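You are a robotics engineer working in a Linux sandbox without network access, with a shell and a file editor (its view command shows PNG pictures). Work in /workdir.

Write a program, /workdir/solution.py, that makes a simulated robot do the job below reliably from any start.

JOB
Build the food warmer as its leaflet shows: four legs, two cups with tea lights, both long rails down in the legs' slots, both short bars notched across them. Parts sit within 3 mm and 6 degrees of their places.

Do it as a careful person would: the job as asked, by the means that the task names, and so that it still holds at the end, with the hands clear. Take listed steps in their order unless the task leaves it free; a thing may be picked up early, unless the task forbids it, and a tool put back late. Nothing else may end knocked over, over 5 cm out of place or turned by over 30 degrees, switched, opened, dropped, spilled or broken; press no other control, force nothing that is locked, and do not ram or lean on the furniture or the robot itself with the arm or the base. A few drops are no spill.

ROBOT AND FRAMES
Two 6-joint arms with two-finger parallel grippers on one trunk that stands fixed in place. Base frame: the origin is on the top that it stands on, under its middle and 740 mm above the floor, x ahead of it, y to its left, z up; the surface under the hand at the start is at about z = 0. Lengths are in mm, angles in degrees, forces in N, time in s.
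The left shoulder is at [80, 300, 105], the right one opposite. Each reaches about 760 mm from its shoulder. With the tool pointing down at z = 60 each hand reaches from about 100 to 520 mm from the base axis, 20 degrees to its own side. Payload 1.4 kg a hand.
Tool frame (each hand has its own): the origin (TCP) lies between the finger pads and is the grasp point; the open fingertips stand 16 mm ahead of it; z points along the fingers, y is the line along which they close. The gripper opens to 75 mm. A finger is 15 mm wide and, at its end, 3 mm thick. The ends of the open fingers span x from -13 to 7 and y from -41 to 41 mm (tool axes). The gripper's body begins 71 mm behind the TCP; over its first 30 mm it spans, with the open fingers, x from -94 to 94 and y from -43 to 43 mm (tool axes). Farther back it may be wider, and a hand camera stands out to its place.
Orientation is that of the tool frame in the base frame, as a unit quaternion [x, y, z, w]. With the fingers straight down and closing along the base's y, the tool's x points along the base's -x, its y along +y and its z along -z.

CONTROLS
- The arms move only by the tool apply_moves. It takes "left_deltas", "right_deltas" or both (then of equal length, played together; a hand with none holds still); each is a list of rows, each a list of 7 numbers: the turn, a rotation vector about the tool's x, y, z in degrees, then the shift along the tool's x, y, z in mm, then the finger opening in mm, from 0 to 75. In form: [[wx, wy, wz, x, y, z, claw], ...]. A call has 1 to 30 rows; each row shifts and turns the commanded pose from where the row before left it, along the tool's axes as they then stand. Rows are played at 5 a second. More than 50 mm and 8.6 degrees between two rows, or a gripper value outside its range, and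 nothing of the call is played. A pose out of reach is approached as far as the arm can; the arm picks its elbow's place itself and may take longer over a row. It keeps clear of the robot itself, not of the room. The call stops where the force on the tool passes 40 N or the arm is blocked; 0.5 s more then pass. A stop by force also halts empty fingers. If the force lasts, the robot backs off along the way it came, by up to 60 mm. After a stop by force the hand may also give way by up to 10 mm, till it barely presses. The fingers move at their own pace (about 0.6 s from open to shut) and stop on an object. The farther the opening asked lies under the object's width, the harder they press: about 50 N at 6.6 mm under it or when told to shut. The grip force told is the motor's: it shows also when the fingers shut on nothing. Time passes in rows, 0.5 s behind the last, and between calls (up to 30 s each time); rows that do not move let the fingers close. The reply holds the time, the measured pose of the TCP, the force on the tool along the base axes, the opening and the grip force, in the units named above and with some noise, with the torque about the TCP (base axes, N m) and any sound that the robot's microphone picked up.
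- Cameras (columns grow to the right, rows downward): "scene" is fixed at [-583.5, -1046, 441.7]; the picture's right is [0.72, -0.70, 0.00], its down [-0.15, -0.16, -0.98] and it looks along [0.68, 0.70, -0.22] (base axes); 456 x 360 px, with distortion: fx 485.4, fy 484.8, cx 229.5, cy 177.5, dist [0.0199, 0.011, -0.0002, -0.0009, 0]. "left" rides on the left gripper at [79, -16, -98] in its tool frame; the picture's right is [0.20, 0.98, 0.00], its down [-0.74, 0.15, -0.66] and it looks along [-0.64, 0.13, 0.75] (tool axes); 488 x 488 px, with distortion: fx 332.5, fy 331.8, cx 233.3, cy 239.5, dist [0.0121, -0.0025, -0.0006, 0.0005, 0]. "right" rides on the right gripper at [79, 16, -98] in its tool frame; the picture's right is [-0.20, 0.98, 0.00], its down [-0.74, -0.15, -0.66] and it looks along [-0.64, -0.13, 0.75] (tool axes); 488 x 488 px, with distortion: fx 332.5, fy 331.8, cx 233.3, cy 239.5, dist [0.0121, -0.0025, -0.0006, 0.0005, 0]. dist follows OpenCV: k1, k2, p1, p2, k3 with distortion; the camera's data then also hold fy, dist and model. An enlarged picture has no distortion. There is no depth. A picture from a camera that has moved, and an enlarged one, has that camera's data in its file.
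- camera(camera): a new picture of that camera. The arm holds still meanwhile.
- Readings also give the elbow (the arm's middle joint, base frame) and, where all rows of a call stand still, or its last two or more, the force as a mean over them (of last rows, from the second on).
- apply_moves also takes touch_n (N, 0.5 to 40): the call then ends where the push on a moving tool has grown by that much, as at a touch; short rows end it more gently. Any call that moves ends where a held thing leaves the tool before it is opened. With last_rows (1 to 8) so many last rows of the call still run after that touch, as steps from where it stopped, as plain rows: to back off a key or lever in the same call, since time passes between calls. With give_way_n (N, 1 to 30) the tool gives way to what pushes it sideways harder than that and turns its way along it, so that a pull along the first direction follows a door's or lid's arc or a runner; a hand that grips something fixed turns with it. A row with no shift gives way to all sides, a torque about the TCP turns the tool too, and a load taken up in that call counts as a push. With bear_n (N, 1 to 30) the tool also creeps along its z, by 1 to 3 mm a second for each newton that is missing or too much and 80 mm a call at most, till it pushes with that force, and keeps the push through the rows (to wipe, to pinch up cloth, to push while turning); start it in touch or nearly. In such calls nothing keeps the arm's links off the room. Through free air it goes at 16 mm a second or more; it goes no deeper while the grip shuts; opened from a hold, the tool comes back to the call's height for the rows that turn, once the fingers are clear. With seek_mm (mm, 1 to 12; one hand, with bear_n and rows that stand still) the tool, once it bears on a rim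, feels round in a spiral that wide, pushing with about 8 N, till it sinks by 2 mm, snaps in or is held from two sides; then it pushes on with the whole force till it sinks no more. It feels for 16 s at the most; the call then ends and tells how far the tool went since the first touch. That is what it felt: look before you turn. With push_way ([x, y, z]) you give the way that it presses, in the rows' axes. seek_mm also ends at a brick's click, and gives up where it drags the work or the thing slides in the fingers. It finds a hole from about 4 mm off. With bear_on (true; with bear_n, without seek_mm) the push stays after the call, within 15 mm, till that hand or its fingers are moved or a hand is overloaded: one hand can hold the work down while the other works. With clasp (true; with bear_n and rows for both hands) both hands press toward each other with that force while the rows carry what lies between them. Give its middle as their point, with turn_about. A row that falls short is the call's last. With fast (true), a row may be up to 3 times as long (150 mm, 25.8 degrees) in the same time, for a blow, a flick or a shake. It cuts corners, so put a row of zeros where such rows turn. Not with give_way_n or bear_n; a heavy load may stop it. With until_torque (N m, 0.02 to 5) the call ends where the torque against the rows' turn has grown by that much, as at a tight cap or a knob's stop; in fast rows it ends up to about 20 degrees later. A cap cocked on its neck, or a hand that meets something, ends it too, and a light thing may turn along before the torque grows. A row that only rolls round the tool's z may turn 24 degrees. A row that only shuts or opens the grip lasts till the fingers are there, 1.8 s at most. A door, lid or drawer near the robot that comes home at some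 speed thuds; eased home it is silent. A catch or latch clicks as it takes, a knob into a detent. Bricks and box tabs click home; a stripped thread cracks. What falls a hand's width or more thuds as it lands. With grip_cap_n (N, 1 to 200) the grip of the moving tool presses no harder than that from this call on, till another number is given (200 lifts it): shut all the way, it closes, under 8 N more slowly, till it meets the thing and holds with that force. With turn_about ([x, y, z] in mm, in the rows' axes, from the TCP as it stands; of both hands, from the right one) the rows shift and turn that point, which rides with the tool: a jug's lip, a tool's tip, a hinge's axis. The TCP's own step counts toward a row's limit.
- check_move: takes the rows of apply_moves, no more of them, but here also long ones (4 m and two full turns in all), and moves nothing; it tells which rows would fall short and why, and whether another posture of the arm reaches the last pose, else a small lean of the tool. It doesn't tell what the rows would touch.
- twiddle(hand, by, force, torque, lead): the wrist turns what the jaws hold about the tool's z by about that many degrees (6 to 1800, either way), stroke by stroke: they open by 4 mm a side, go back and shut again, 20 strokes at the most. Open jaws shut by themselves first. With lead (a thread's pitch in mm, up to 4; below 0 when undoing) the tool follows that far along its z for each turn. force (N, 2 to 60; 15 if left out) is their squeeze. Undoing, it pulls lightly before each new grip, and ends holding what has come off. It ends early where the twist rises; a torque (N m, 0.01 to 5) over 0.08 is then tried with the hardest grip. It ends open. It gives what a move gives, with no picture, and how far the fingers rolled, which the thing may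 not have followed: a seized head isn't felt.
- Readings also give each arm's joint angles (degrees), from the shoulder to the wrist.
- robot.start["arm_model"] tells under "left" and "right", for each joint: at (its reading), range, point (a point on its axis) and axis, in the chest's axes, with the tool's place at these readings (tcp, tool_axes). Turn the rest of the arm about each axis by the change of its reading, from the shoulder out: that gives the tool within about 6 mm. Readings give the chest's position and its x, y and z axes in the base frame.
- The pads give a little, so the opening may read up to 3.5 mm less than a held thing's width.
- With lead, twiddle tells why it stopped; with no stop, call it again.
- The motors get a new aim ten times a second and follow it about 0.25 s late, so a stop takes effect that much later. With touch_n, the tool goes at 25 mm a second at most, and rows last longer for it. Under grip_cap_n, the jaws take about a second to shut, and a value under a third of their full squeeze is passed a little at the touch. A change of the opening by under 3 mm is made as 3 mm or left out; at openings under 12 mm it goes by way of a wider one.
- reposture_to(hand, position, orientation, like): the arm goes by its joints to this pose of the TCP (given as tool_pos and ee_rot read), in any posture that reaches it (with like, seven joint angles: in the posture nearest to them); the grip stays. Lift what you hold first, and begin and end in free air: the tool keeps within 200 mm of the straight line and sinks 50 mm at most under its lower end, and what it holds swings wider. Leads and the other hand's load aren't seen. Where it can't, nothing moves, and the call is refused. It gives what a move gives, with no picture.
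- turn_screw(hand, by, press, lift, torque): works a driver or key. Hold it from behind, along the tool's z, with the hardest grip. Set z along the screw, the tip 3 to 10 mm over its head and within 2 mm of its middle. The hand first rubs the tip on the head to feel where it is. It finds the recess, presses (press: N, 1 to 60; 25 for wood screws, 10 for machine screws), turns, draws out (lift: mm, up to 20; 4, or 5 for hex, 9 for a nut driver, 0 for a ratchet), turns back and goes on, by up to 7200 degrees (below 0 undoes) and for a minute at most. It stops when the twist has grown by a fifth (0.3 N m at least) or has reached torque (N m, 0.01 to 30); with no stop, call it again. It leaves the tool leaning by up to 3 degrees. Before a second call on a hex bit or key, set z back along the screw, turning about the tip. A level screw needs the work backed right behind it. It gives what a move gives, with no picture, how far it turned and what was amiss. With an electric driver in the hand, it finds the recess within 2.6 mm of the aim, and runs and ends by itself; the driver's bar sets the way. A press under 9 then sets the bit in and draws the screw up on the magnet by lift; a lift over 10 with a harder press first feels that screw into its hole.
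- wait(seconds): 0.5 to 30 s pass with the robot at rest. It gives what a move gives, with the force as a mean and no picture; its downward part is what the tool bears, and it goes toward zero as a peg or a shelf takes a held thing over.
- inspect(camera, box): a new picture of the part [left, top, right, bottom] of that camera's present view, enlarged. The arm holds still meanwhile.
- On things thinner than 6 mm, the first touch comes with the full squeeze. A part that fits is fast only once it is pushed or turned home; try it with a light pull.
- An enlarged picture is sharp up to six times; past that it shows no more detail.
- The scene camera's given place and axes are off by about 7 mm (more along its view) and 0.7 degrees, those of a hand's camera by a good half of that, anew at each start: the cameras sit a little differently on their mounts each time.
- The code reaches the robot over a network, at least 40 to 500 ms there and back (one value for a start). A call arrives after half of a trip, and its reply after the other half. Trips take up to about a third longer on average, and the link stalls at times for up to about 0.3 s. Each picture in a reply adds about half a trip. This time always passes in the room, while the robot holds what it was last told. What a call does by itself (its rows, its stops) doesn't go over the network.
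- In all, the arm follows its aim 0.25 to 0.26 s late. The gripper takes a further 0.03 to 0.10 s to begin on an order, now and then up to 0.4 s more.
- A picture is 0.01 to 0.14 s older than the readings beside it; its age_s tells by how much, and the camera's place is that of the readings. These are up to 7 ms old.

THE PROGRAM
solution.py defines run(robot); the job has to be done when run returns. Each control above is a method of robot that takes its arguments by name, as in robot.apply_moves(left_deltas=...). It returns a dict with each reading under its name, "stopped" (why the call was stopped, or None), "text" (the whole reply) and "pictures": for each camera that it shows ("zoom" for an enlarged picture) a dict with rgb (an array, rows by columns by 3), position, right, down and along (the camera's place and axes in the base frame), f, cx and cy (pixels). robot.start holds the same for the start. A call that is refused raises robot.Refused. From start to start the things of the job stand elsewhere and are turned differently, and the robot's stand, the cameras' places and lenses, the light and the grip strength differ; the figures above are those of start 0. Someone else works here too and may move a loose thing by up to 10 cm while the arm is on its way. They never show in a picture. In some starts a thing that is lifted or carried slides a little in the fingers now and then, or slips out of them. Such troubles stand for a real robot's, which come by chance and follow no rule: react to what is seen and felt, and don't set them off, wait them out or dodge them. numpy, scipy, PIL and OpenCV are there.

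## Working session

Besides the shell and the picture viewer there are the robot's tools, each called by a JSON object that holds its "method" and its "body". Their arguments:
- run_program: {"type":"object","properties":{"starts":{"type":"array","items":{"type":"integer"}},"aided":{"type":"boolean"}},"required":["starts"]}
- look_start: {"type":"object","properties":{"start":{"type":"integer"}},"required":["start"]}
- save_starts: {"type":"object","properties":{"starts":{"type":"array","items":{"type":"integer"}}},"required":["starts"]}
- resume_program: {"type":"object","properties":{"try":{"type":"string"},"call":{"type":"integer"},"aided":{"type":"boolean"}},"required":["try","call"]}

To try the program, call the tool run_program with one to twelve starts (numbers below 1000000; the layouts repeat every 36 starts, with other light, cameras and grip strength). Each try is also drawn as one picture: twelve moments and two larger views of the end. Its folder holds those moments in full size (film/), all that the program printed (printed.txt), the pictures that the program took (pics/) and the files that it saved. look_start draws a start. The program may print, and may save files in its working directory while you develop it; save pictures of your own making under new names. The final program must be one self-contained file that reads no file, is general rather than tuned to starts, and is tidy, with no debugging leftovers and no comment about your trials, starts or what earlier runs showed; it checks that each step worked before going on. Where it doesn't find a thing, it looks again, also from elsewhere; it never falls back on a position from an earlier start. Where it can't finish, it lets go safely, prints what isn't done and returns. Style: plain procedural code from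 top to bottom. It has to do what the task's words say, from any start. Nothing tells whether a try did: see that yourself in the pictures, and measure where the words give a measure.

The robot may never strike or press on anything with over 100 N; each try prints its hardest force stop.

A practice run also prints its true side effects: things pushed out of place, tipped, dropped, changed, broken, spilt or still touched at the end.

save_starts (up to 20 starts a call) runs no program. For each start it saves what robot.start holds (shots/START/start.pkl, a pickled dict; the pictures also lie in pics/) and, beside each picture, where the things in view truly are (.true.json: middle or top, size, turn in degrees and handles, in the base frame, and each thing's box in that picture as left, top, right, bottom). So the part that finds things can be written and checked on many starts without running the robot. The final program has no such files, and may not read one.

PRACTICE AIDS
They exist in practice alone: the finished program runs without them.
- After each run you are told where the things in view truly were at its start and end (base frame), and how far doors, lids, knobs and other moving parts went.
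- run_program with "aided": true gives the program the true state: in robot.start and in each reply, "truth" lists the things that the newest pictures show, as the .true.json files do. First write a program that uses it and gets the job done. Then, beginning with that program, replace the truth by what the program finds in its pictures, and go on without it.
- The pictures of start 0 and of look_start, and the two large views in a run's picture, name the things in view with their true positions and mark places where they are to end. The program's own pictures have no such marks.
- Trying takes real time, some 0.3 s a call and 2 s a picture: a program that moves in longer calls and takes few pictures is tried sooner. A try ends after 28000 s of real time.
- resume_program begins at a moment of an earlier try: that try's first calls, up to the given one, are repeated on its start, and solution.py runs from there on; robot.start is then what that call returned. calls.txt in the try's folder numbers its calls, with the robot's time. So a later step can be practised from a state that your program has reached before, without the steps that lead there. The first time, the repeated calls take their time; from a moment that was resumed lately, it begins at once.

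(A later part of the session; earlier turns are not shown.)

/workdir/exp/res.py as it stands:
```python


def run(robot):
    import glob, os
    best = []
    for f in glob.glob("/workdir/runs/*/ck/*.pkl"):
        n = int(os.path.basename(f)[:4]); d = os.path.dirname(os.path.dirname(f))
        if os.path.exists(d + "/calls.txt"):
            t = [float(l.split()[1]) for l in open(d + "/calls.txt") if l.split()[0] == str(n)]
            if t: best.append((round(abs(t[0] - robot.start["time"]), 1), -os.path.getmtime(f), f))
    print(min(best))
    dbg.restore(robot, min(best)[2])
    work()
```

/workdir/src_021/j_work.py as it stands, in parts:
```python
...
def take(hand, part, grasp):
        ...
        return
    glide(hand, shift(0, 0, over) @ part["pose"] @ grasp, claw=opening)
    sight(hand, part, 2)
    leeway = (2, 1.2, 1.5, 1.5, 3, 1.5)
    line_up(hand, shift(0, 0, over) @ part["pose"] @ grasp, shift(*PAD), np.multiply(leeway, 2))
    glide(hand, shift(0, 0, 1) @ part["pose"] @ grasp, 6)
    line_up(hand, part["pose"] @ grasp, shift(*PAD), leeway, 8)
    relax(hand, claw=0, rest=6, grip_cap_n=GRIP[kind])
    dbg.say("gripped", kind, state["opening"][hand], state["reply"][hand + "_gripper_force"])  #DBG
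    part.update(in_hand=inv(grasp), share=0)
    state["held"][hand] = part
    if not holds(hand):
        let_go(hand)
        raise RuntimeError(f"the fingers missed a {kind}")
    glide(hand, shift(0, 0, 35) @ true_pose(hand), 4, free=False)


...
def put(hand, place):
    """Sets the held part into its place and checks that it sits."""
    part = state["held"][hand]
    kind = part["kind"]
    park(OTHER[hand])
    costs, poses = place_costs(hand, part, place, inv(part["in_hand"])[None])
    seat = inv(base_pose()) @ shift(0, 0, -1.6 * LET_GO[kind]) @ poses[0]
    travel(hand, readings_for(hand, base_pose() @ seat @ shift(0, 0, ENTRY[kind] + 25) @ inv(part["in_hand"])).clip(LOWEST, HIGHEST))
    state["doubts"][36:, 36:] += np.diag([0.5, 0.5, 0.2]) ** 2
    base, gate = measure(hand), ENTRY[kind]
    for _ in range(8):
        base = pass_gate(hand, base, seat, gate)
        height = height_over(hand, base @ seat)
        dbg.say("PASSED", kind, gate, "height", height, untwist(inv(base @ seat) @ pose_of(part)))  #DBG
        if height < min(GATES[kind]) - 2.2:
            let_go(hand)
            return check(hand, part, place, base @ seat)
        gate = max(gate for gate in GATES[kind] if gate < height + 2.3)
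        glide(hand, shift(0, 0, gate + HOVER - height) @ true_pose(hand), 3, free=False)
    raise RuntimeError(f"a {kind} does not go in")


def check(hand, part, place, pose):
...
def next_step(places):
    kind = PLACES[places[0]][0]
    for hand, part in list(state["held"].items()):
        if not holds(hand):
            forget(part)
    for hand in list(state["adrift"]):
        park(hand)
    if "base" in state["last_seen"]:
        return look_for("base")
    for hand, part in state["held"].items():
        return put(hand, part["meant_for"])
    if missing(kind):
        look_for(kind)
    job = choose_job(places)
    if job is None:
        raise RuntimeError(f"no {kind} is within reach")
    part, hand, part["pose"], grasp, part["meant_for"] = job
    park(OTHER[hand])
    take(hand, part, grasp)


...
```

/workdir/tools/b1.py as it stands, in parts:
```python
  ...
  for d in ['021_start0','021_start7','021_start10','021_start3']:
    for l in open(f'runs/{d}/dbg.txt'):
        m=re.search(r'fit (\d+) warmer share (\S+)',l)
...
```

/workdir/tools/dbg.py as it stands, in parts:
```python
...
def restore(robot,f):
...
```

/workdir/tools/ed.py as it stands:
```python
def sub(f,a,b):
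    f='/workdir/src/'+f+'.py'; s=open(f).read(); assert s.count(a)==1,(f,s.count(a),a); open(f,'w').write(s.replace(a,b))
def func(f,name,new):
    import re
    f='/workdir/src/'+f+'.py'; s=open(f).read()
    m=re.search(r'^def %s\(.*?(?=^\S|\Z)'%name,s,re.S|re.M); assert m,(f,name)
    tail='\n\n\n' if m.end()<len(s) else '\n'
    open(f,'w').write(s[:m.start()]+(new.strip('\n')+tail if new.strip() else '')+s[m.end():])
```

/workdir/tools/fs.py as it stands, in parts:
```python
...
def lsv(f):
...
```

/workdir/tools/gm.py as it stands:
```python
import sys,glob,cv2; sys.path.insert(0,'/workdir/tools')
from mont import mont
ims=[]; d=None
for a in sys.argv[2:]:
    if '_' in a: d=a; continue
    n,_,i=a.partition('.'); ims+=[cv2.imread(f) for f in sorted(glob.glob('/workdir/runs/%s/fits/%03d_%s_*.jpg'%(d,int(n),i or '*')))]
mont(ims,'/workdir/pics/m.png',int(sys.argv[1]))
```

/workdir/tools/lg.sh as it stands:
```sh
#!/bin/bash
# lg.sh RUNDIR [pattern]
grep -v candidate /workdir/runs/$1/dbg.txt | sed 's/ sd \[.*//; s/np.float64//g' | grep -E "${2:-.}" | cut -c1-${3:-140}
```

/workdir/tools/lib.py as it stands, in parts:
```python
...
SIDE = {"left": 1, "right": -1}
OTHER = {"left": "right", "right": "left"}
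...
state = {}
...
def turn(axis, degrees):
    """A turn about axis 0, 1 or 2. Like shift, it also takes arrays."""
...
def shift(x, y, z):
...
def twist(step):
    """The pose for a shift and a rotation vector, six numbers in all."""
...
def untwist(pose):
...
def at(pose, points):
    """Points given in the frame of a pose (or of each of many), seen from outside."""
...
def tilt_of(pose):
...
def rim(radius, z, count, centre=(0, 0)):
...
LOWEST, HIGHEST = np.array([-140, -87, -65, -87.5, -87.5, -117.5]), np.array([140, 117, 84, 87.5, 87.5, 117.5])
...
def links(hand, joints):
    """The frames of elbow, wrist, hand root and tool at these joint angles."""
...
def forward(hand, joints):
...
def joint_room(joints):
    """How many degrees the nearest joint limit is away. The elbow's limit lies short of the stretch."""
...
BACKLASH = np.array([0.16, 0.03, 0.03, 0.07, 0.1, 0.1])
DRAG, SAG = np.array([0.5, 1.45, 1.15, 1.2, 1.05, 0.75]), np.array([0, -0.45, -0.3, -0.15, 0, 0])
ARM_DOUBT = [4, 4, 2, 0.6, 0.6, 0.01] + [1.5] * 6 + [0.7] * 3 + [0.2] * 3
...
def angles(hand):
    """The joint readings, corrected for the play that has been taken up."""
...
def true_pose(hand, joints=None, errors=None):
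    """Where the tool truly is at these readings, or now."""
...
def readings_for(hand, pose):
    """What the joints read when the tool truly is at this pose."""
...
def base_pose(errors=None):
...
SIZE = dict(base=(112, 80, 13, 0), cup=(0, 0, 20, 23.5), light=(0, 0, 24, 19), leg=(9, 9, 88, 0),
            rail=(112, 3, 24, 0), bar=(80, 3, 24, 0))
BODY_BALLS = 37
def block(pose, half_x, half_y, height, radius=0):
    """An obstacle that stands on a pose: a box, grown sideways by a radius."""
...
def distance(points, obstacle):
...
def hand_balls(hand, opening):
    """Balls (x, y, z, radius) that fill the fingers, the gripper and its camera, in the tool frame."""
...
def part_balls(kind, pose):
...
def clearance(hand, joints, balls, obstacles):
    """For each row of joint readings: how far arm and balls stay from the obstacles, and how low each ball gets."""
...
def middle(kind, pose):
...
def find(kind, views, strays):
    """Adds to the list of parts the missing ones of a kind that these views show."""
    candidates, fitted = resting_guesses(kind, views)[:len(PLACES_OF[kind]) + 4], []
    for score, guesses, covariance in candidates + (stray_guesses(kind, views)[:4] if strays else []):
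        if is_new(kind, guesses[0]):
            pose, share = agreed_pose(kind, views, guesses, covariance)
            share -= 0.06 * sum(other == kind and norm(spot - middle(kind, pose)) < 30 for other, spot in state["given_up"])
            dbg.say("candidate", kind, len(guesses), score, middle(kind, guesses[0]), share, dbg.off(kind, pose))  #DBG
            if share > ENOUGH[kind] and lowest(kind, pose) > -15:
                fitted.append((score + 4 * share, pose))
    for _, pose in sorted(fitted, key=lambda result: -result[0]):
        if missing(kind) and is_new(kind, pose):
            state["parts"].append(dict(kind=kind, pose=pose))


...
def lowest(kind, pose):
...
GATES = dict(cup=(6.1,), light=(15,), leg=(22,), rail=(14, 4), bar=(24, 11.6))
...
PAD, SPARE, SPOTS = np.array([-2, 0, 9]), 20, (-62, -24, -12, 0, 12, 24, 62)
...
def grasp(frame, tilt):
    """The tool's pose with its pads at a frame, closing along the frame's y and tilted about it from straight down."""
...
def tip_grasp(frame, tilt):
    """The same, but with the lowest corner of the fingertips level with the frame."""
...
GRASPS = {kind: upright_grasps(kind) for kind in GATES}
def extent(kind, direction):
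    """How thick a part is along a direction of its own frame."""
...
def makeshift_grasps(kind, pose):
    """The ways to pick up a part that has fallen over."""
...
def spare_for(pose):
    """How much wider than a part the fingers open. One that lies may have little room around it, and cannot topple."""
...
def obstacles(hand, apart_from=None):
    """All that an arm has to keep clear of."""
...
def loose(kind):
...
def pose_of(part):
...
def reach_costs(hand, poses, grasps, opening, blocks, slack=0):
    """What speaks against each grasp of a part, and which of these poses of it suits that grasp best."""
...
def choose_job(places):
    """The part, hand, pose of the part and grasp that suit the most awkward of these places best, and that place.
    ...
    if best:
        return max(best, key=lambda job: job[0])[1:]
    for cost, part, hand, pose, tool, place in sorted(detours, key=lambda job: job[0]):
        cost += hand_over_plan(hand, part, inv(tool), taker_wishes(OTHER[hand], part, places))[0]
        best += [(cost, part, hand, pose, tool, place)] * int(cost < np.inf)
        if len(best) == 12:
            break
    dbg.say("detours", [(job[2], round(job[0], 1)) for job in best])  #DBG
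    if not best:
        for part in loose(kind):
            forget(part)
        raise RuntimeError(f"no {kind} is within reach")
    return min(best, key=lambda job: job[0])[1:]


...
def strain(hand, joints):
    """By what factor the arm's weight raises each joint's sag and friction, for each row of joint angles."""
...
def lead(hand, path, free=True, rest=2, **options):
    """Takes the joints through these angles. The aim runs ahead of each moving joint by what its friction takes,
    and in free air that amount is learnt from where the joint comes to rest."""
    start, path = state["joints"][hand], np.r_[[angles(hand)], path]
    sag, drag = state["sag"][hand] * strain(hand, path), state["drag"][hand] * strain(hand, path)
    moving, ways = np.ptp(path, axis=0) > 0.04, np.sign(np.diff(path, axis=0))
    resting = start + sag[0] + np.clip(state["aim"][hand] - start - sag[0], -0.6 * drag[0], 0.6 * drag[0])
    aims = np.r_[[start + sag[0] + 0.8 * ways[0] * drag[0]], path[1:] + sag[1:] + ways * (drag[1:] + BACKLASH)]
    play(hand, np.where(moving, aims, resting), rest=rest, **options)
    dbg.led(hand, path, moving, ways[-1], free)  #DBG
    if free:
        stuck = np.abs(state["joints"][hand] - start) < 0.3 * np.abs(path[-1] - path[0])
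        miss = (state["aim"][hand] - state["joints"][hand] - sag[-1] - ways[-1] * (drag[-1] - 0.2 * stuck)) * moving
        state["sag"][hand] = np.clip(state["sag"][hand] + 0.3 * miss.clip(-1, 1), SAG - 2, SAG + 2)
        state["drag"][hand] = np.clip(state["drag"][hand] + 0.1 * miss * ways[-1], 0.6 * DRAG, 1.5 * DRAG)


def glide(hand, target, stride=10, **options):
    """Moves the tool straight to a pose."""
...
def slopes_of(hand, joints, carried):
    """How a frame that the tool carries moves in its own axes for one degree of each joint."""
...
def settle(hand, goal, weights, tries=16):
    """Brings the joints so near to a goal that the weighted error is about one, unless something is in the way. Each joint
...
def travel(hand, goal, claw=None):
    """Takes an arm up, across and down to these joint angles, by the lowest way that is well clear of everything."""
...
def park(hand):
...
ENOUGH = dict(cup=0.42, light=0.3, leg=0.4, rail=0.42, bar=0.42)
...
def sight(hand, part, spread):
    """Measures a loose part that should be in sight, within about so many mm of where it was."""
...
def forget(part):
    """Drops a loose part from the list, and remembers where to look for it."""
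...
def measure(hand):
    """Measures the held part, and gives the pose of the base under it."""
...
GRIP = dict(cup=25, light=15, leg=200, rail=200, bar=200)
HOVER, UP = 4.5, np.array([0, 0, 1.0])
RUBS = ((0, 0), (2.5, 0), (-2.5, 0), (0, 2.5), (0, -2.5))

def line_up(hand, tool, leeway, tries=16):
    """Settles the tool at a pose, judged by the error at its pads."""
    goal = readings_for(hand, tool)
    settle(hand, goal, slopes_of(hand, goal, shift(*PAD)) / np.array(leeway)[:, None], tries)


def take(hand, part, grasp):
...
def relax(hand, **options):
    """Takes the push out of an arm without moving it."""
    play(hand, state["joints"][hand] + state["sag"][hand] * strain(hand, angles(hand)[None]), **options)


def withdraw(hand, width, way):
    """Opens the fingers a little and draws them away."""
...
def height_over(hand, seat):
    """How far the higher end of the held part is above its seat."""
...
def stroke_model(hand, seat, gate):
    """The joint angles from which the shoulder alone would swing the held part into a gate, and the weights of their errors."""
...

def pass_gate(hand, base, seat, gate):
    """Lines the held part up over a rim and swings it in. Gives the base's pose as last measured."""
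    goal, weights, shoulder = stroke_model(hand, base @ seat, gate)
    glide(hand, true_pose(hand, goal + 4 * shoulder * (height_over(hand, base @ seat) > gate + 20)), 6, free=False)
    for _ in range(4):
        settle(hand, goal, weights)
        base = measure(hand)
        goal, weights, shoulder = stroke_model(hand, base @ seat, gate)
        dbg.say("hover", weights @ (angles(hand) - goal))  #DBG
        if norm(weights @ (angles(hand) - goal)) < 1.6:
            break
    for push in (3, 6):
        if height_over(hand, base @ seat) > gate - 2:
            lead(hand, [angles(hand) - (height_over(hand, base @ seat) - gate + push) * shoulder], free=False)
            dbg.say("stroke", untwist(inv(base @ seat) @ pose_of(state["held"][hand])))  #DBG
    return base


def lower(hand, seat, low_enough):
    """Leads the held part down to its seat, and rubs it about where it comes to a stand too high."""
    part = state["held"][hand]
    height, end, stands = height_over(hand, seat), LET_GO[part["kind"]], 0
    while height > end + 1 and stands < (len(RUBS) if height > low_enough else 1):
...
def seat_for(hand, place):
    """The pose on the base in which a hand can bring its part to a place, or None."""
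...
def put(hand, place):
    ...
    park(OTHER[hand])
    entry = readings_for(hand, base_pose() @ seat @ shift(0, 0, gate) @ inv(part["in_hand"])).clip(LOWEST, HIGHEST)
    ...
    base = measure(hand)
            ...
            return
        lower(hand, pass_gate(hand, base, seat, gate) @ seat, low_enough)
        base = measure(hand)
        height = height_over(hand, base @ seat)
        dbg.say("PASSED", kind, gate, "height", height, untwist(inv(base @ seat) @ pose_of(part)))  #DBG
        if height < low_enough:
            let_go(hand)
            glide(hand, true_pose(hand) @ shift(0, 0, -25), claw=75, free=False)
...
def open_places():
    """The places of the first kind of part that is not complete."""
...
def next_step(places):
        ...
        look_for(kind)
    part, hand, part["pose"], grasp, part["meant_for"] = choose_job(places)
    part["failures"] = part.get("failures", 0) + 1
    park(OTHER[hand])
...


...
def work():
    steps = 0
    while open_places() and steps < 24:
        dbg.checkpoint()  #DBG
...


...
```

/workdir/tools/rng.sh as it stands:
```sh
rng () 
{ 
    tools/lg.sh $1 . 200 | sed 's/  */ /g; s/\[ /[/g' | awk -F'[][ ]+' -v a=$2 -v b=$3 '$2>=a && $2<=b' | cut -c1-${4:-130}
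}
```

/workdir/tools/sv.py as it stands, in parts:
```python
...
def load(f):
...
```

View /workdir/runs/023_start6/film.png

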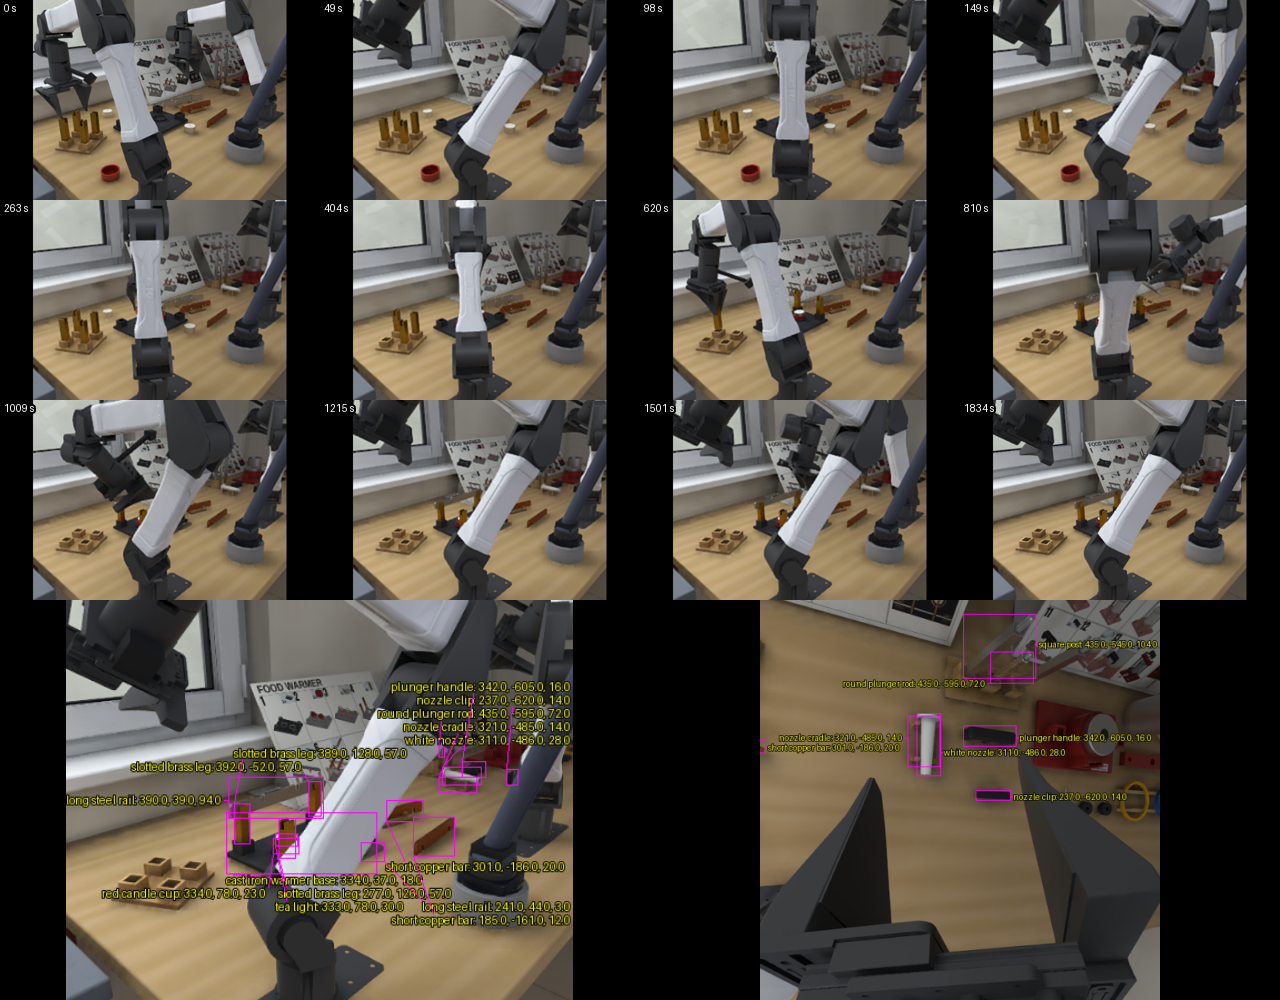

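```bash
cd /workdir && cat > /tmp/f.py <<'E'
import sys; sys.path.insert(0,'/workdir/tools')
from sv import *
dbg.restore(None,'runs/023_start6/ck/0501.pkl')
part=state['held']['left']; print('grasp',untwist(part['grasp']),'meant',part['meant_for'])
seat=seat_for('left',9); part['in_hand']=shift(*PAD)@twist([4.95,0,-6,0,0,0])@shift(*-PAD)@part['in_hand']
d=pickle.load(open('runs/023_start6/log.pkl','rb'))
for e in d['led']:
    if 501<e['call']<512:
        f=lambda q: untwist(inv(base_pose()@seat)@true_pose('left',q)@part['in_hand'])
        print(e['call'],e['free'],'want',f(e['end']),'got',f(e['q']),'aim-q',e['aim']-e['q'])
E
python /tmp/f.py; source tools/rng.sh; rng 023_start6 501 512 170; python tools/gm.py 4 023_start6 264 265 266 267
```

```text
grasp [  30.8    -0.     31.12 -171.67    0.     54.13] meant 9
502 False want [ 7.37  0.31 56.06  0.   -0.    0.  ] got [14.33  4.56 45.33  1.67 -1.88  0.72] aim-q [ 0.45  0.66 -2.34  0.55 -1.77  1.25]
505 False want [-0.89  0.13 22.59 -0.27  1.09  0.21] got [ 5.43 10.57 13.96  2.13 -0.86 -0.04] aim-q [-0.42 -1.73  0.35 -3.09 -1.15 -0.87]
506 True want [-0.68  0.11 18.59 -0.26  0.73  0.1 ] got [ 6.79  9.4  12.53  1.9  -1.19  0.3 ] aim-q [-0.39 -1.43  0.09 -3.34  1.07 -0.33]
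507 True want [-0.19  0.01 18.58 -0.42  0.74  0.27] got [ 5.35  9.45 12.28  1.6  -0.94  0.13] aim-q [-0.16 -1.63 -0.23 -3.52  0.71 -0.28]
508 True want [-0.73  0.14 18.59 -0.76  0.86  0.2 ] got [ 4.84  8.98 12.5   1.44 -0.94  0.18] aim-q [-0.07 -1.98 -0.19 -4.34  1.16 -0.17]
509 True want [-0.84  0.15 18.6  -0.82  0.79  0.26] got [ 3.53  8.3  14.77  0.78 -0.53 -0.04] aim-q [ 0.08 -1.82 -0.27 -4.54  1.24 -0.28]
[501 623s] CK 501 placed 9 held [('left', 'rail')]
[501 623s] travel left gap 30 0 1 0 [-37.27 -3.62 11.19 61.04 -26.71 45.17]
[504 627s] fit 263 rail share 0.52 off [0.54 -0.72 0.31 -0.33 -0.96 0.22]
[504 630s] fit 264 rail share 0.72 off [7.95 -0.27 14.02 -0.64 -0.08 -0.03]
[504 630s] SLID rail 0.72 [4.95 0.01 -5.99 -0.5 0.08 0.39]
[504 630s] fit 265 warmer share 0.72 off [0.71 -0.36 -0.22 -0.28 -0.07 0.2 ]
[509 642s] BLOCKED left
[509 642s] settle 3 [-3.41 -11.22 1.87 -0.05 0.93 0.33]
[511 644s] fit 266 rail share 0.72 off [-0.42 0.01 0.6 -0.2 0.83 -0.45]
[511 644s] fit 267 warmer share 0.66 off [1.48 0.5 0.63 -0.34 -0.33 0.19]
[511 645s] hover [3.74 13.25 -2.02 0.2 -0.2 -1.69]
```

View /workdir/pics/m.png

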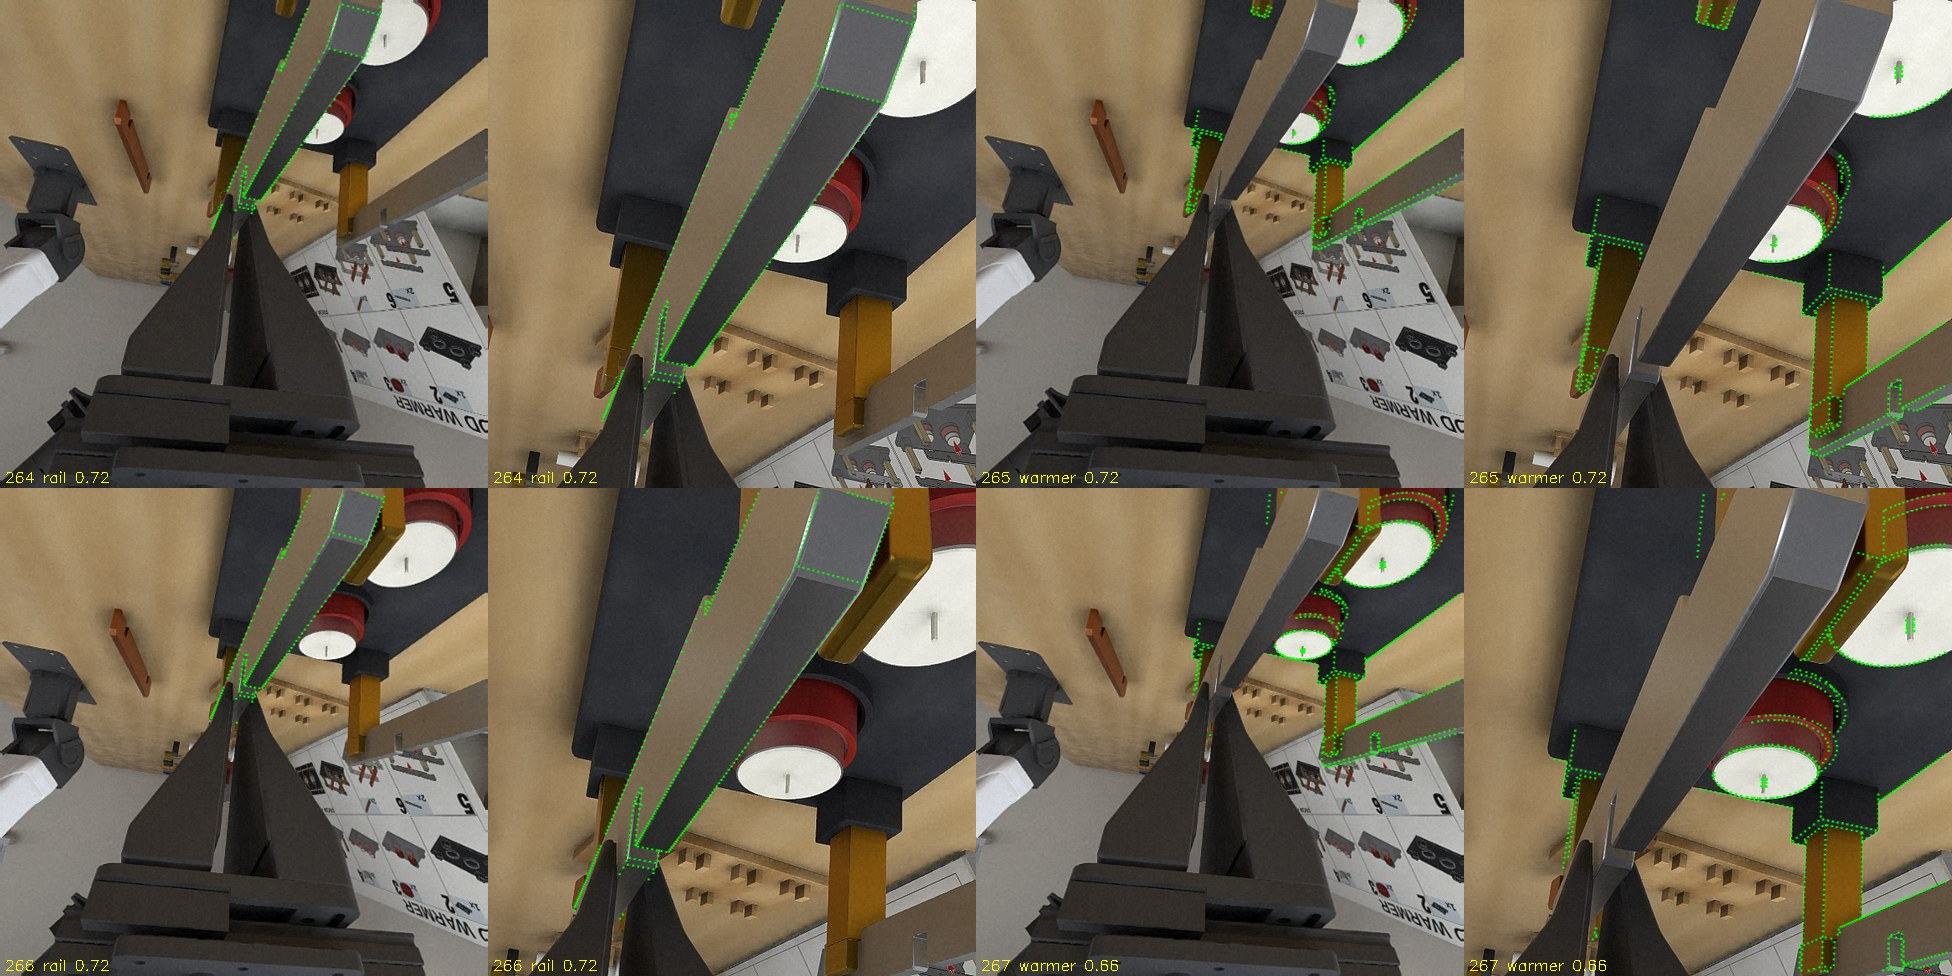

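```bash
cd /workdir && cat > /tmp/f.py <<'E'
import pickle,glob,sys,numpy as np
sys.path.insert(0,'/workdir/tools'); from lib import *
R={}
for run in sorted(glob.glob('runs/022_*'))+['runs/023_start6']:
    d=pickle.load(open(run+'/log.pkl','rb')); C={e['call']:e['r'] for e in d['log']}
    kinds={}; k=None
    for l in open(run+'/dbg.txt'):
        if 'gripped' in l: kinds[int(l[1:l.index('s]')].split()[0])]=l.split('gripped')[1].split()[0]
    for e in d['led']:
        h=e['hand']; r=C[e['call']]; held=r[h+'_gripper_force']>5
        k=kinds[max(c for c in kinds if c<=e['call'])] if held and any(c<=e['call'] for c in kinds) else 'none'
        if not (e['free'] or true_pose is None or forward(h,e['q'])[2,3]>150): continue
        moved=np.abs(e['q']+e['play']-e['start']); s=strain(h,e['q'][None])[0]
        el,wr,ro,to=links(h,e['q']); rad=np.array([np.cos(np.radians(e['q'][0])),np.sin(np.radians(e['q'][0]))])
        lever=[0,(to[:2,3]-(60,300*SIDE[h]))@rad-20,(to-el)[:2,3]@rad,(to-wr)[:2,3]@rad]
        for j in (1,2,3):
            if e['way'][j] and moved[j]>.15 and abs(e['end']-e['start'])[j]>.1:
                R.setdefault((j,k,int(e['way'][j])),[]).append(((e['aim']-e['q']-(SAG+e['way']*DRAG)*s)[j],lever[j]))
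for j in (1,2,3):
    for k in ('none','cup','light','leg','bar','rail'):
        o=[]
        for w in (1,-1):
            S=np.array(R.get((j,k,w),[[0,0]])); o.append('w%+d n%3d res %s lever %s'%(w,len(S),np.percentile(S[:,0],[20,50,80]).round(2),np.percentile(S[:,1],[20,80]).round()))
        print('j%d'%(j+1),k.ljust(5),' | '.join(o))
for w in (1,-1):
    S=np.array(R[3,'none',w]); print(w,np.polyfit(S[:,1],S[:,0],1)*[100,1])
E
python /tmp/f.py
```

```text
j2 none  w+1 n347 res [-0.15  0.1   0.39] lever [238. 389.] | w-1 n243 res [0.18 0.45 0.78] lever [164. 357.]
j2 cup   w+1 n 15 res [-0.05  0.1   0.24] lever [321. 408.] | w-1 n  7 res [0.21 0.42 0.66] lever [322. 427.]
j2 light w+1 n 12 res [-0.4   0.14  0.21] lever [324. 345.] | w-1 n  4 res [0.13 0.27 0.48] lever [396. 423.]
j2 leg   w+1 n 67 res [-0.67 -0.19  0.12] lever [268. 452.] | w-1 n 63 res [-0.49 -0.18  0.12] lever [253. 454.]
j2 bar   w+1 n  9 res [-0.59 -0.08  0.03] lever [328. 404.] | w-1 n 19 res [-0.41 -0.16  0.07] lever [330. 420.]
j2 rail  w+1 n 26 res [-0.8  -0.44 -0.14] lever [338. 430.] | w-1 n 30 res [-0.85 -0.4  -0.15] lever [338. 430.]
j3 none  w+1 n303 res [-0.35 -0.06  0.25] lever [253. 325.] | w-1 n210 res [-0.22  0.22  0.58] lever [251. 321.]
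j3 cup   w+1 n  7 res [-0.75 -0.35 -0.05] lever [259. 262.] | w-1 n  3 res [0.43 0.87 1.29] lever [233. 261.]
j3 light w+1 n  4 res [-0.37 -0.1   0.19] lever [259. 271.] | w-1 n  6 res [0.03 0.18 0.8 ] lever [253. 263.]
j3 leg   w+1 n 10 res [-0.73 -0.47  0.53] lever [248. 282.] | w-1 n 43 res [-1.25 -0.57  0.03] lever [246. 288.]
j3 bar   w+1 n  5 res [-0.89 -0.66 -0.34] lever [260. 317.] | w-1 n  8 res [-0.25  0.03  0.33] lever [269. 285.]
j3 rail  w+1 n  7 res [-1.23 -0.78 -0.64] lever [287. 317.] | w-1 n 20 res [-0.78 -0.03  0.51] lever [269. 295.]
j4 none  w+1 n257 res [-0.25  0.12  0.48] lever [  4. 123.] | w-1 n317 res [-0.12  0.18  0.5 ] lever [ 9. 93.]
j4 cup   w+1 n 12 res [-0.28 -0.05  0.07] lever [ 8. 42.] | w-1 n 17 res [0.11 0.24 0.51] lever [ 9. 47.]
j4 light w+1 n 10 res [-0.12  0.18  0.96] lever [11. 15.] | w-1 n 11 res [-0.04  0.26  0.55] lever [ 8. 30.]
j4 leg   w+1 n 52 res [-0.38  0.02  0.51] lever [ 1. 43.] | w-1 n 46 res [-0.69 -0.37  0.28] lever [23. 53.]
j4 bar   w+1 n 11 res [-1.01 -0.06  0.03] lever [30. 53.] | w-1 n 22 res [-0.73 -0.48 -0.09] lever [30. 72.]
j4 rail  w+1 n 21 res [-0.57 -0.25  0.06] lever [27. 48.] | w-1 n 47 res [-1.58 -0.7  -0.46] lever [37. 61.]
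1 [-0.01  0.14]
-1 [-0.1   0.24]
```

```bash
cd /workdir && cat > /tmp/e.py <<'E'
import sys; sys.path.insert(0,'/workdir/tools')
from ed import *
sub('d_arm',"DRAG, SAG = np.array([0.5, 1.45, 1.15, 1.2, 1.05, 0.75]), np.array([0, -0.45, -0.3, -0.15, 0, 0])",
"""DRAG, SAG = np.array([0.5, 1.4, 1.1, 1.2, 1.05, 0.75]), np.array([0, -0.3, -0.25, 0, 0, 0])
LOAD_SAG = {kind: np.array([0, -1, -1, -1, 0, 0]) * sag for kind, sag in dict(cup=0, light=0, leg=0.45, rail=0.65, bar=0.45).items()}""")
func('h_move','strain','''
def sag_and_drag(hand, joints):
    """For each row of joint angles: how far the aim has to lie off to bear the weight, and how much more to overcome friction."""
    reach = np.mean([norm(frame[:, :2, 3] - (60, 300 * SIDE[hand]), axis=1) for frame in links(hand, joints)[:3]], 0)
    strain = 1 + np.outer(reach / 350 - 0.73, np.eye(6)[1])
    load = LOAD_SAG[state["held"][hand]["kind"]] if hand in state["held"] else 0
    return (state["sag"][hand] + load) * strain, state["drag"][hand] * strain
''')
sub('h_move','''    sag, drag = state["sag"][hand] * strain(hand, path), state["drag"][hand] * strain(hand, path)
''','''    sag, drag = sag_and_drag(hand, path)
''')
sub('j_work','''state["sag"][hand] * strain(hand, angles(hand)[None])''','''sag_and_drag(hand, angles(hand)[None])[0]''')
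func('j_work','pass_gate','''
def pass_gate(hand, base, seat, gate):
    """Lines the held part up over a rim and swings it in. Gives the base's pose as last measured, or None if it would not line up."""
    goal, weights, shoulder = stroke_model(hand, base @ seat, gate)
    for _ in range(4):
        if norm(weights @ (angles(hand) - goal)) > 7 and gate == GATES[state["held"][hand]["kind"]][0]:
            glide(hand, true_pose(hand, goal + 13 * shoulder), 6)
            settle(hand, goal + 10 * shoulder, weights / 3.5, 5)
        settle(hand, goal, weights)
        base = measure(hand)
        goal, weights, shoulder = stroke_model(hand, base @ seat, gate)
        dbg.say("hover", weights @ (angles(hand) - goal))  #DBG
        if norm(weights @ (angles(hand) - goal)) < 1.6:
            break
    if norm(weights @ (angles(hand) - goal)) > 4:
        return None
    for push in (3, 6):
        if height_over(hand, base @ seat) > gate - 2:
            lead(hand, [angles(hand) - (height_over(hand, base @ seat) - gate + push) * shoulder], free=False)
            dbg.say("stroke", untwist(inv(base @ seat) @ pose_of(state["held"][hand])))  #DBG
    return base
''')
sub('j_work','''        lower(hand, pass_gate(hand, base, seat, gate) @ seat, low_enough)
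        base = measure(hand)
        height = height_over(hand, base @ seat)
        dbg.say("PASSED", kind, gate, "height", height, untwist(inv(base @ seat) @ pose_of(part)))  #DBG
        if height < low_enough:
''','''        base = pass_gate(hand, base, seat, gate)
        if base is None:
            break
        lower(hand, base @ seat, low_enough)
        base = measure(hand)
        height = height_over(hand, base @ seat)
        dbg.say("PASSED", kind, gate, "height", height, untwist(inv(base @ seat) @ pose_of(part)))  #DBG
        if norm((inv(base @ seat) @ pose_of(part))[:2, 3]) > 4.5:
            break
        if height < low_enough:
''')
func('j_work','take','''
def approach(hand, part, grasp, opening, way=UP):
    """Brings a hand over a part and measures that from near by. Tells whether it lies as was planned for."""
    kind, planned = part["kind"], part["pose"]
    tool = planned @ grasp
    over = middle(kind, planned) @ way + min(extent(kind, way @ planned[:3, :3]), SIZE[kind][2] + 25) / 2 + 10
    over -= (at(tool, hand_balls(hand, opening)[BODY_BALLS:, :3]) @ way).min()
    stands = [shift(*way * (max(over + back * tool[:3, 2] @ way, 0) + up)) @ tool @ shift(0, 0, -back)
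              for up in (0, 30) for back in (70, 45, 20)]
    joints = readings_for(hand, np.array(stands))
    gaps = clearance(hand, joints, hand_balls(hand, 75), obstacles(hand, part))[0]
    travel(hand, joints[np.argmax(np.minimum(gaps, 12) + 3 * np.minimum(joint_room(joints), 0))].clip(LOWEST, HIGHEST), 75)
    for spread in (8, 2):
        sight(hand, part, spread)
        change = untwist(inv(planned) @ part["pose"])
        if norm(change[:3]) > 35 or norm(change[3:]) > 15:
            return False
        if spread == 8:
            glide(hand, shift(*over * way) @ part["pose"] @ grasp, claw=opening)
    line_up(hand, shift(*over * way) @ part["pose"] @ grasp, 2)
    return True


def take(hand, part, grasp):
    """Picks a part up, or takes it from the other hand."""
    kind, offered = part["kind"], OTHER[hand] in state["held"]
    width, way = extent(kind, grasp[:3, 1]), part["pose"][:3, 2] if offered else UP
    if not approach(hand, part, grasp, width + (SPARE if offered else spare_for(part["pose"])), way):
        return
    tool = part["pose"] @ grasp
    glide(hand, shift(*way) @ tool, 6)
    line_up(hand, tool, 1, 8)
    if norm(at(true_pose(hand), PAD) - at(tool, PAD)) > 5:
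        glide(hand, shift(*way * 40) @ true_pose(hand), 6, free=False)
        raise RuntimeError(f"something is in the way to a {kind}")
    relax(hand, claw=0, rest=6, grip_cap_n=GRIP[kind])
    dbg.say("gripped", kind, state["opening"][hand])  #DBG
    if not -4 < state["opening"][hand] - width < 2.5:
        withdraw(hand, max(width, state["opening"][hand]), way * 40)
        raise RuntimeError(f"the fingers missed a {kind}")
    state["held"] = {hand: part}
    part.update(in_hand=inv(grasp), grasp=grasp, width=width, bias=np.zeros(3), tries=0)
    if not offered:
        part["origin"] = part["pose"]
        glide(hand, shift(0, 0, 35) @ true_pose(hand), 4, free=False)


def drag(kind):
    """Drags a part that no hand can get around into the open, by pressing the fingertips on it."""
    plans = [plan for part, hand in itertools.product(loose(kind), SIDE) for plan in drag_plans(hand, part)]
    if not plans:
        for part in loose(kind):
            forget(part)
        raise RuntimeError(f"no {kind} is within reach")
    _, hand, part, press, way = min(plans, key=lambda plan: plan[0] + state["random"].uniform(0, 2))
    dbg.say("DRAG", kind, hand, way[:3, 3])  #DBG
    park(OTHER[hand])
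    if approach(hand, part, press, 0):
        tool = shift(0, 0, -9) @ part["pose"] @ press
        glide(hand, tool, 4, free=False)
        glide(hand, way @ tool, 4, free=False)
        glide(hand, shift(0, 0, 40) @ true_pose(hand), 6, free=False)
        part["pose"] = way @ part["pose"]
''')
func('j_work','line_up','''
def line_up(hand, tool, leeway, tries=16):
    """Settles the tool at a pose, judged by the error at its pads."""
    goal = readings_for(hand, tool)
    settle(hand, goal, slopes_of(hand, goal, shift(*PAD)) / np.c_[[2, 1.2, 1.5, 1.5, 3, 1.5]] / leeway, tries)
''')
sub('j_work','''    part, hand, part["pose"], grasp, part["meant_for"] = choose_job(places)
''','''    job = choose_job(places)
    if job is None:
        return drag(kind)
    part, hand, part["pose"], grasp, part["meant_for"] = job
''')
sub('g_plan','''    if not best:
        for part in loose(kind):
            forget(part)
        raise RuntimeError(f"no {kind} is within reach")
    return min(best, key=lambda job: job[0])[1:]
''','''    return min(best, key=lambda job: job[0])[1:] if best else None


def drag_plans(hand, part):
    """Ways to drag a part to where it can be gripped: the cost, hand, part, the tool's pose on the part, and the shift."""
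    kind, pose, blocks = part["kind"], part["pose"], obstacles(hand, part)
    balls, ends = part_balls(kind, pose), np.concatenate([rim(length, 0, 16) for length in (35, 65, 100)])
    swept = balls[:, :3] + ends[:, None, None] * np.linspace(0, 1, 9)[:, None, None]
    gaps = np.min([distance(swept, other) - balls[:, 3] for other in blocks], 0).min(-1)
    top = shift(*middle(kind, pose) + (0, 0, min(extent(kind, pose[2, :3]), 2 * max(SIZE[kind][3], 9)) / 2))
    presses = np.array([tip_grasp(top @ turn(2, yaw), tilt) for yaw in range(0, 360, 30) for tilt in range(-14, 43, 14)])
    grasps, plans = GRASPS[kind][0] if tilt_of(pose) < 40 else makeshift_grasps(kind, pose)[0], []
    for end in ends[gaps.min(1) > min(gaps[0, 0], 3) - 3]:
        way = shift(*end)
        costs = sum(reach_costs(hand, moved[None], presses, 0, blocks)[0] for moved in (np.eye(4), way))
        grip = min(reach_costs(either, (way @ pose)[None], grasps, extent(kind, grasps[0, :3, 1]) + 30,
                               obstacles(either, part))[0].min() for either in SIDE)
        if costs.min() + grip < np.inf:
            plans.append((costs.min() + grip + norm(end) / 20, hand, part, inv(pose) @ presses[costs.argmin()], way))
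    return plans
''')
sub('f_find','''            if share > ENOUGH[kind] and lowest(kind, pose) > -15:''','''            on_base = distance(middle(kind, pose), block(base_pose(), 112, 80, 150)) < 30
            if share > ENOUGH[kind] and -15 < lowest(kind, pose) < (115 if on_base else 35):''')
E
python /tmp/e.py; python tools/build.py exp/res.py; ls runs/023_start6/ck/ | head -8; cat > /tmp/f.py <<'E'
import sys; sys.path.insert(0,'/workdir/tools')
from fs import *
QUIET[0]=False
import glob
f=sorted(glob.glob('runs/023_start6/looked_*.pkl'))[0]; d,V=lsv(f); dbg.TRUTH[:]=d['truth'][-1]; dbg.say=lambda *a: print(*a) if a[0]!='fit' else None
t=time.time(); find('rail',V,True); print(time.time()-t)
print(choose_job(open_places())); t=time.time()
for h in SIDE:
    for p in sorted(drag_plans(h,loose('rail')[0]),key=lambda p:p[0])[:4]: print(p[:2],untwist(p[3]),p[4][:3,3])
print(time.time()-t)
E
python /tmp/f.py
```

```text
0460.pkl
0479.pkl
0501.pkl
0544.pkl
0553.pkl
0562.pkl
0575.pkl
0600.pkl
candidate rail 2 0.7407398094796374 [242.  42.   3.] 0.7450644492857685 rail(244,41) e[ 3. -3.  0.] y-1 t85
candidate rail 1 0.5745234248102998 [244.  52.  16.] 0.4791525914319772 rail(256,51) e[15.  7. 11.] y-2 t1
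candidate rail 2 0.22978528852107563 [244. 174.   3.] 0.3668011469277306 rail(245,167) e[  4. 123.  -4.] y-1 t80
candidate rail 1 0.2217851184681086 [464.  -6.  16.] 0.24283051479115164 rail(470,-9) e[ 80. -48. -71.] y1 t0
candidate rail 2 0.21679899538531677 [284.  90.   3.] 0.0 rail(284,90) e[43. 46.  0.] y70 t90
candidate rail 2 0.2161202181468042 [240. -90.   3.] 0.0 rail(240,-90) e[  -1. -134.    0.] y-1 t90
candidate rail 8 0.934184580672845 [238.46  39.87  -1.36] 0.7592000214945049 rail(244,40) e[ 3. -4. -6.] y-2 t99
candidate rail 8 0.7923152828397112 [130.97 386.64  70.07] 0.6090637538173512 rail(136,377) e[-105.  333.   50.] y17 t93
candidate rail 8 0.7857291360767809 [243.61  72.44  17.76] 0.47500808446427933 rail(247,66) e[ 6. 22. 19.] y0 t78
candidate rail 8 0.7842604175910464 [120.66 414.84  47.96] 0.0 rail(121,415) e[-120.  371.   45.] y16 t25
14.845536947250366
jobs rail []
detours []
None
(np.float64(6.746675511473656), 'left') [  3.53 -23.17  12.06 -89.72 -10.52   9.18] [-35.   0.   0.]
(np.float64(6.747489038938491), 'left') [  3.53 -23.17  12.06 -89.72 -10.52   9.18] [-32.34 -13.39   0.  ]
(np.float64(6.756099246807558), 'left') [  3.53 -23.17  12.06 -89.72 -10.52   9.18] [-32.34  13.39   0.  ]
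(np.float64(7.3901842461970455), 'left') [  3.53 -23.17  12.06 -89.72 -10.52   9.18] [-24.75  24.75   0.  ]
(np.float64(6.758784550015352), 'right') [ -5.82 -23.12  14.92  62.45 126.42 111.73] [-32.34  13.39   0.  ]
(np.float64(6.7592907014244625), 'right') [ -5.82 -23.12  14.92  62.45 126.42 111.73] [-35.   0.   0.]
(np.float64(6.763112535485604), 'right') [ -5.82 -23.12  14.92  62.45 126.42 111.73] [-32.34 -13.39   0.  ]
(np.float64(7.3760061374390204), 'right') [ -5.82 -23.12  14.92  62.45 126.42 111.73] [-24.75  24.75   0.  ]
2.173649549484253
```

```bash
cd /workdir && cat > /tmp/e.py <<'E'
import sys; sys.path.insert(0,'/workdir/tools')
from ed import *
sub('g_plan','''    top = shift(*middle(kind, pose) + (0, 0, min(extent(kind, pose[2, :3]), 2 * max(SIZE[kind][3], 9)) / 2))
''','''    centre = middle(kind, pose)[:2]
    top = shift(*centre, balls[norm(balls[:, :2] - centre, axis=1) < 18, 2:].sum(1).max())
''')
sub('j_work',"steps < 24","steps < PATIENCE")
sub('j_work',"HOVER, UP = 4.5, np.array([0, 0, 1.0])","HOVER, UP, PATIENCE = 4.5, np.array([0, 0, 1.0]), 30")
E
python /tmp/e.py; echo '
PATIENCE = 14' > exp/plain.py; echo '
PATIENCE = 16
dbg.HAZARD[:] = 1, 4' > exp/drops.py; python tools/build.py exp/plain.py
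```

```text
(no output)
```

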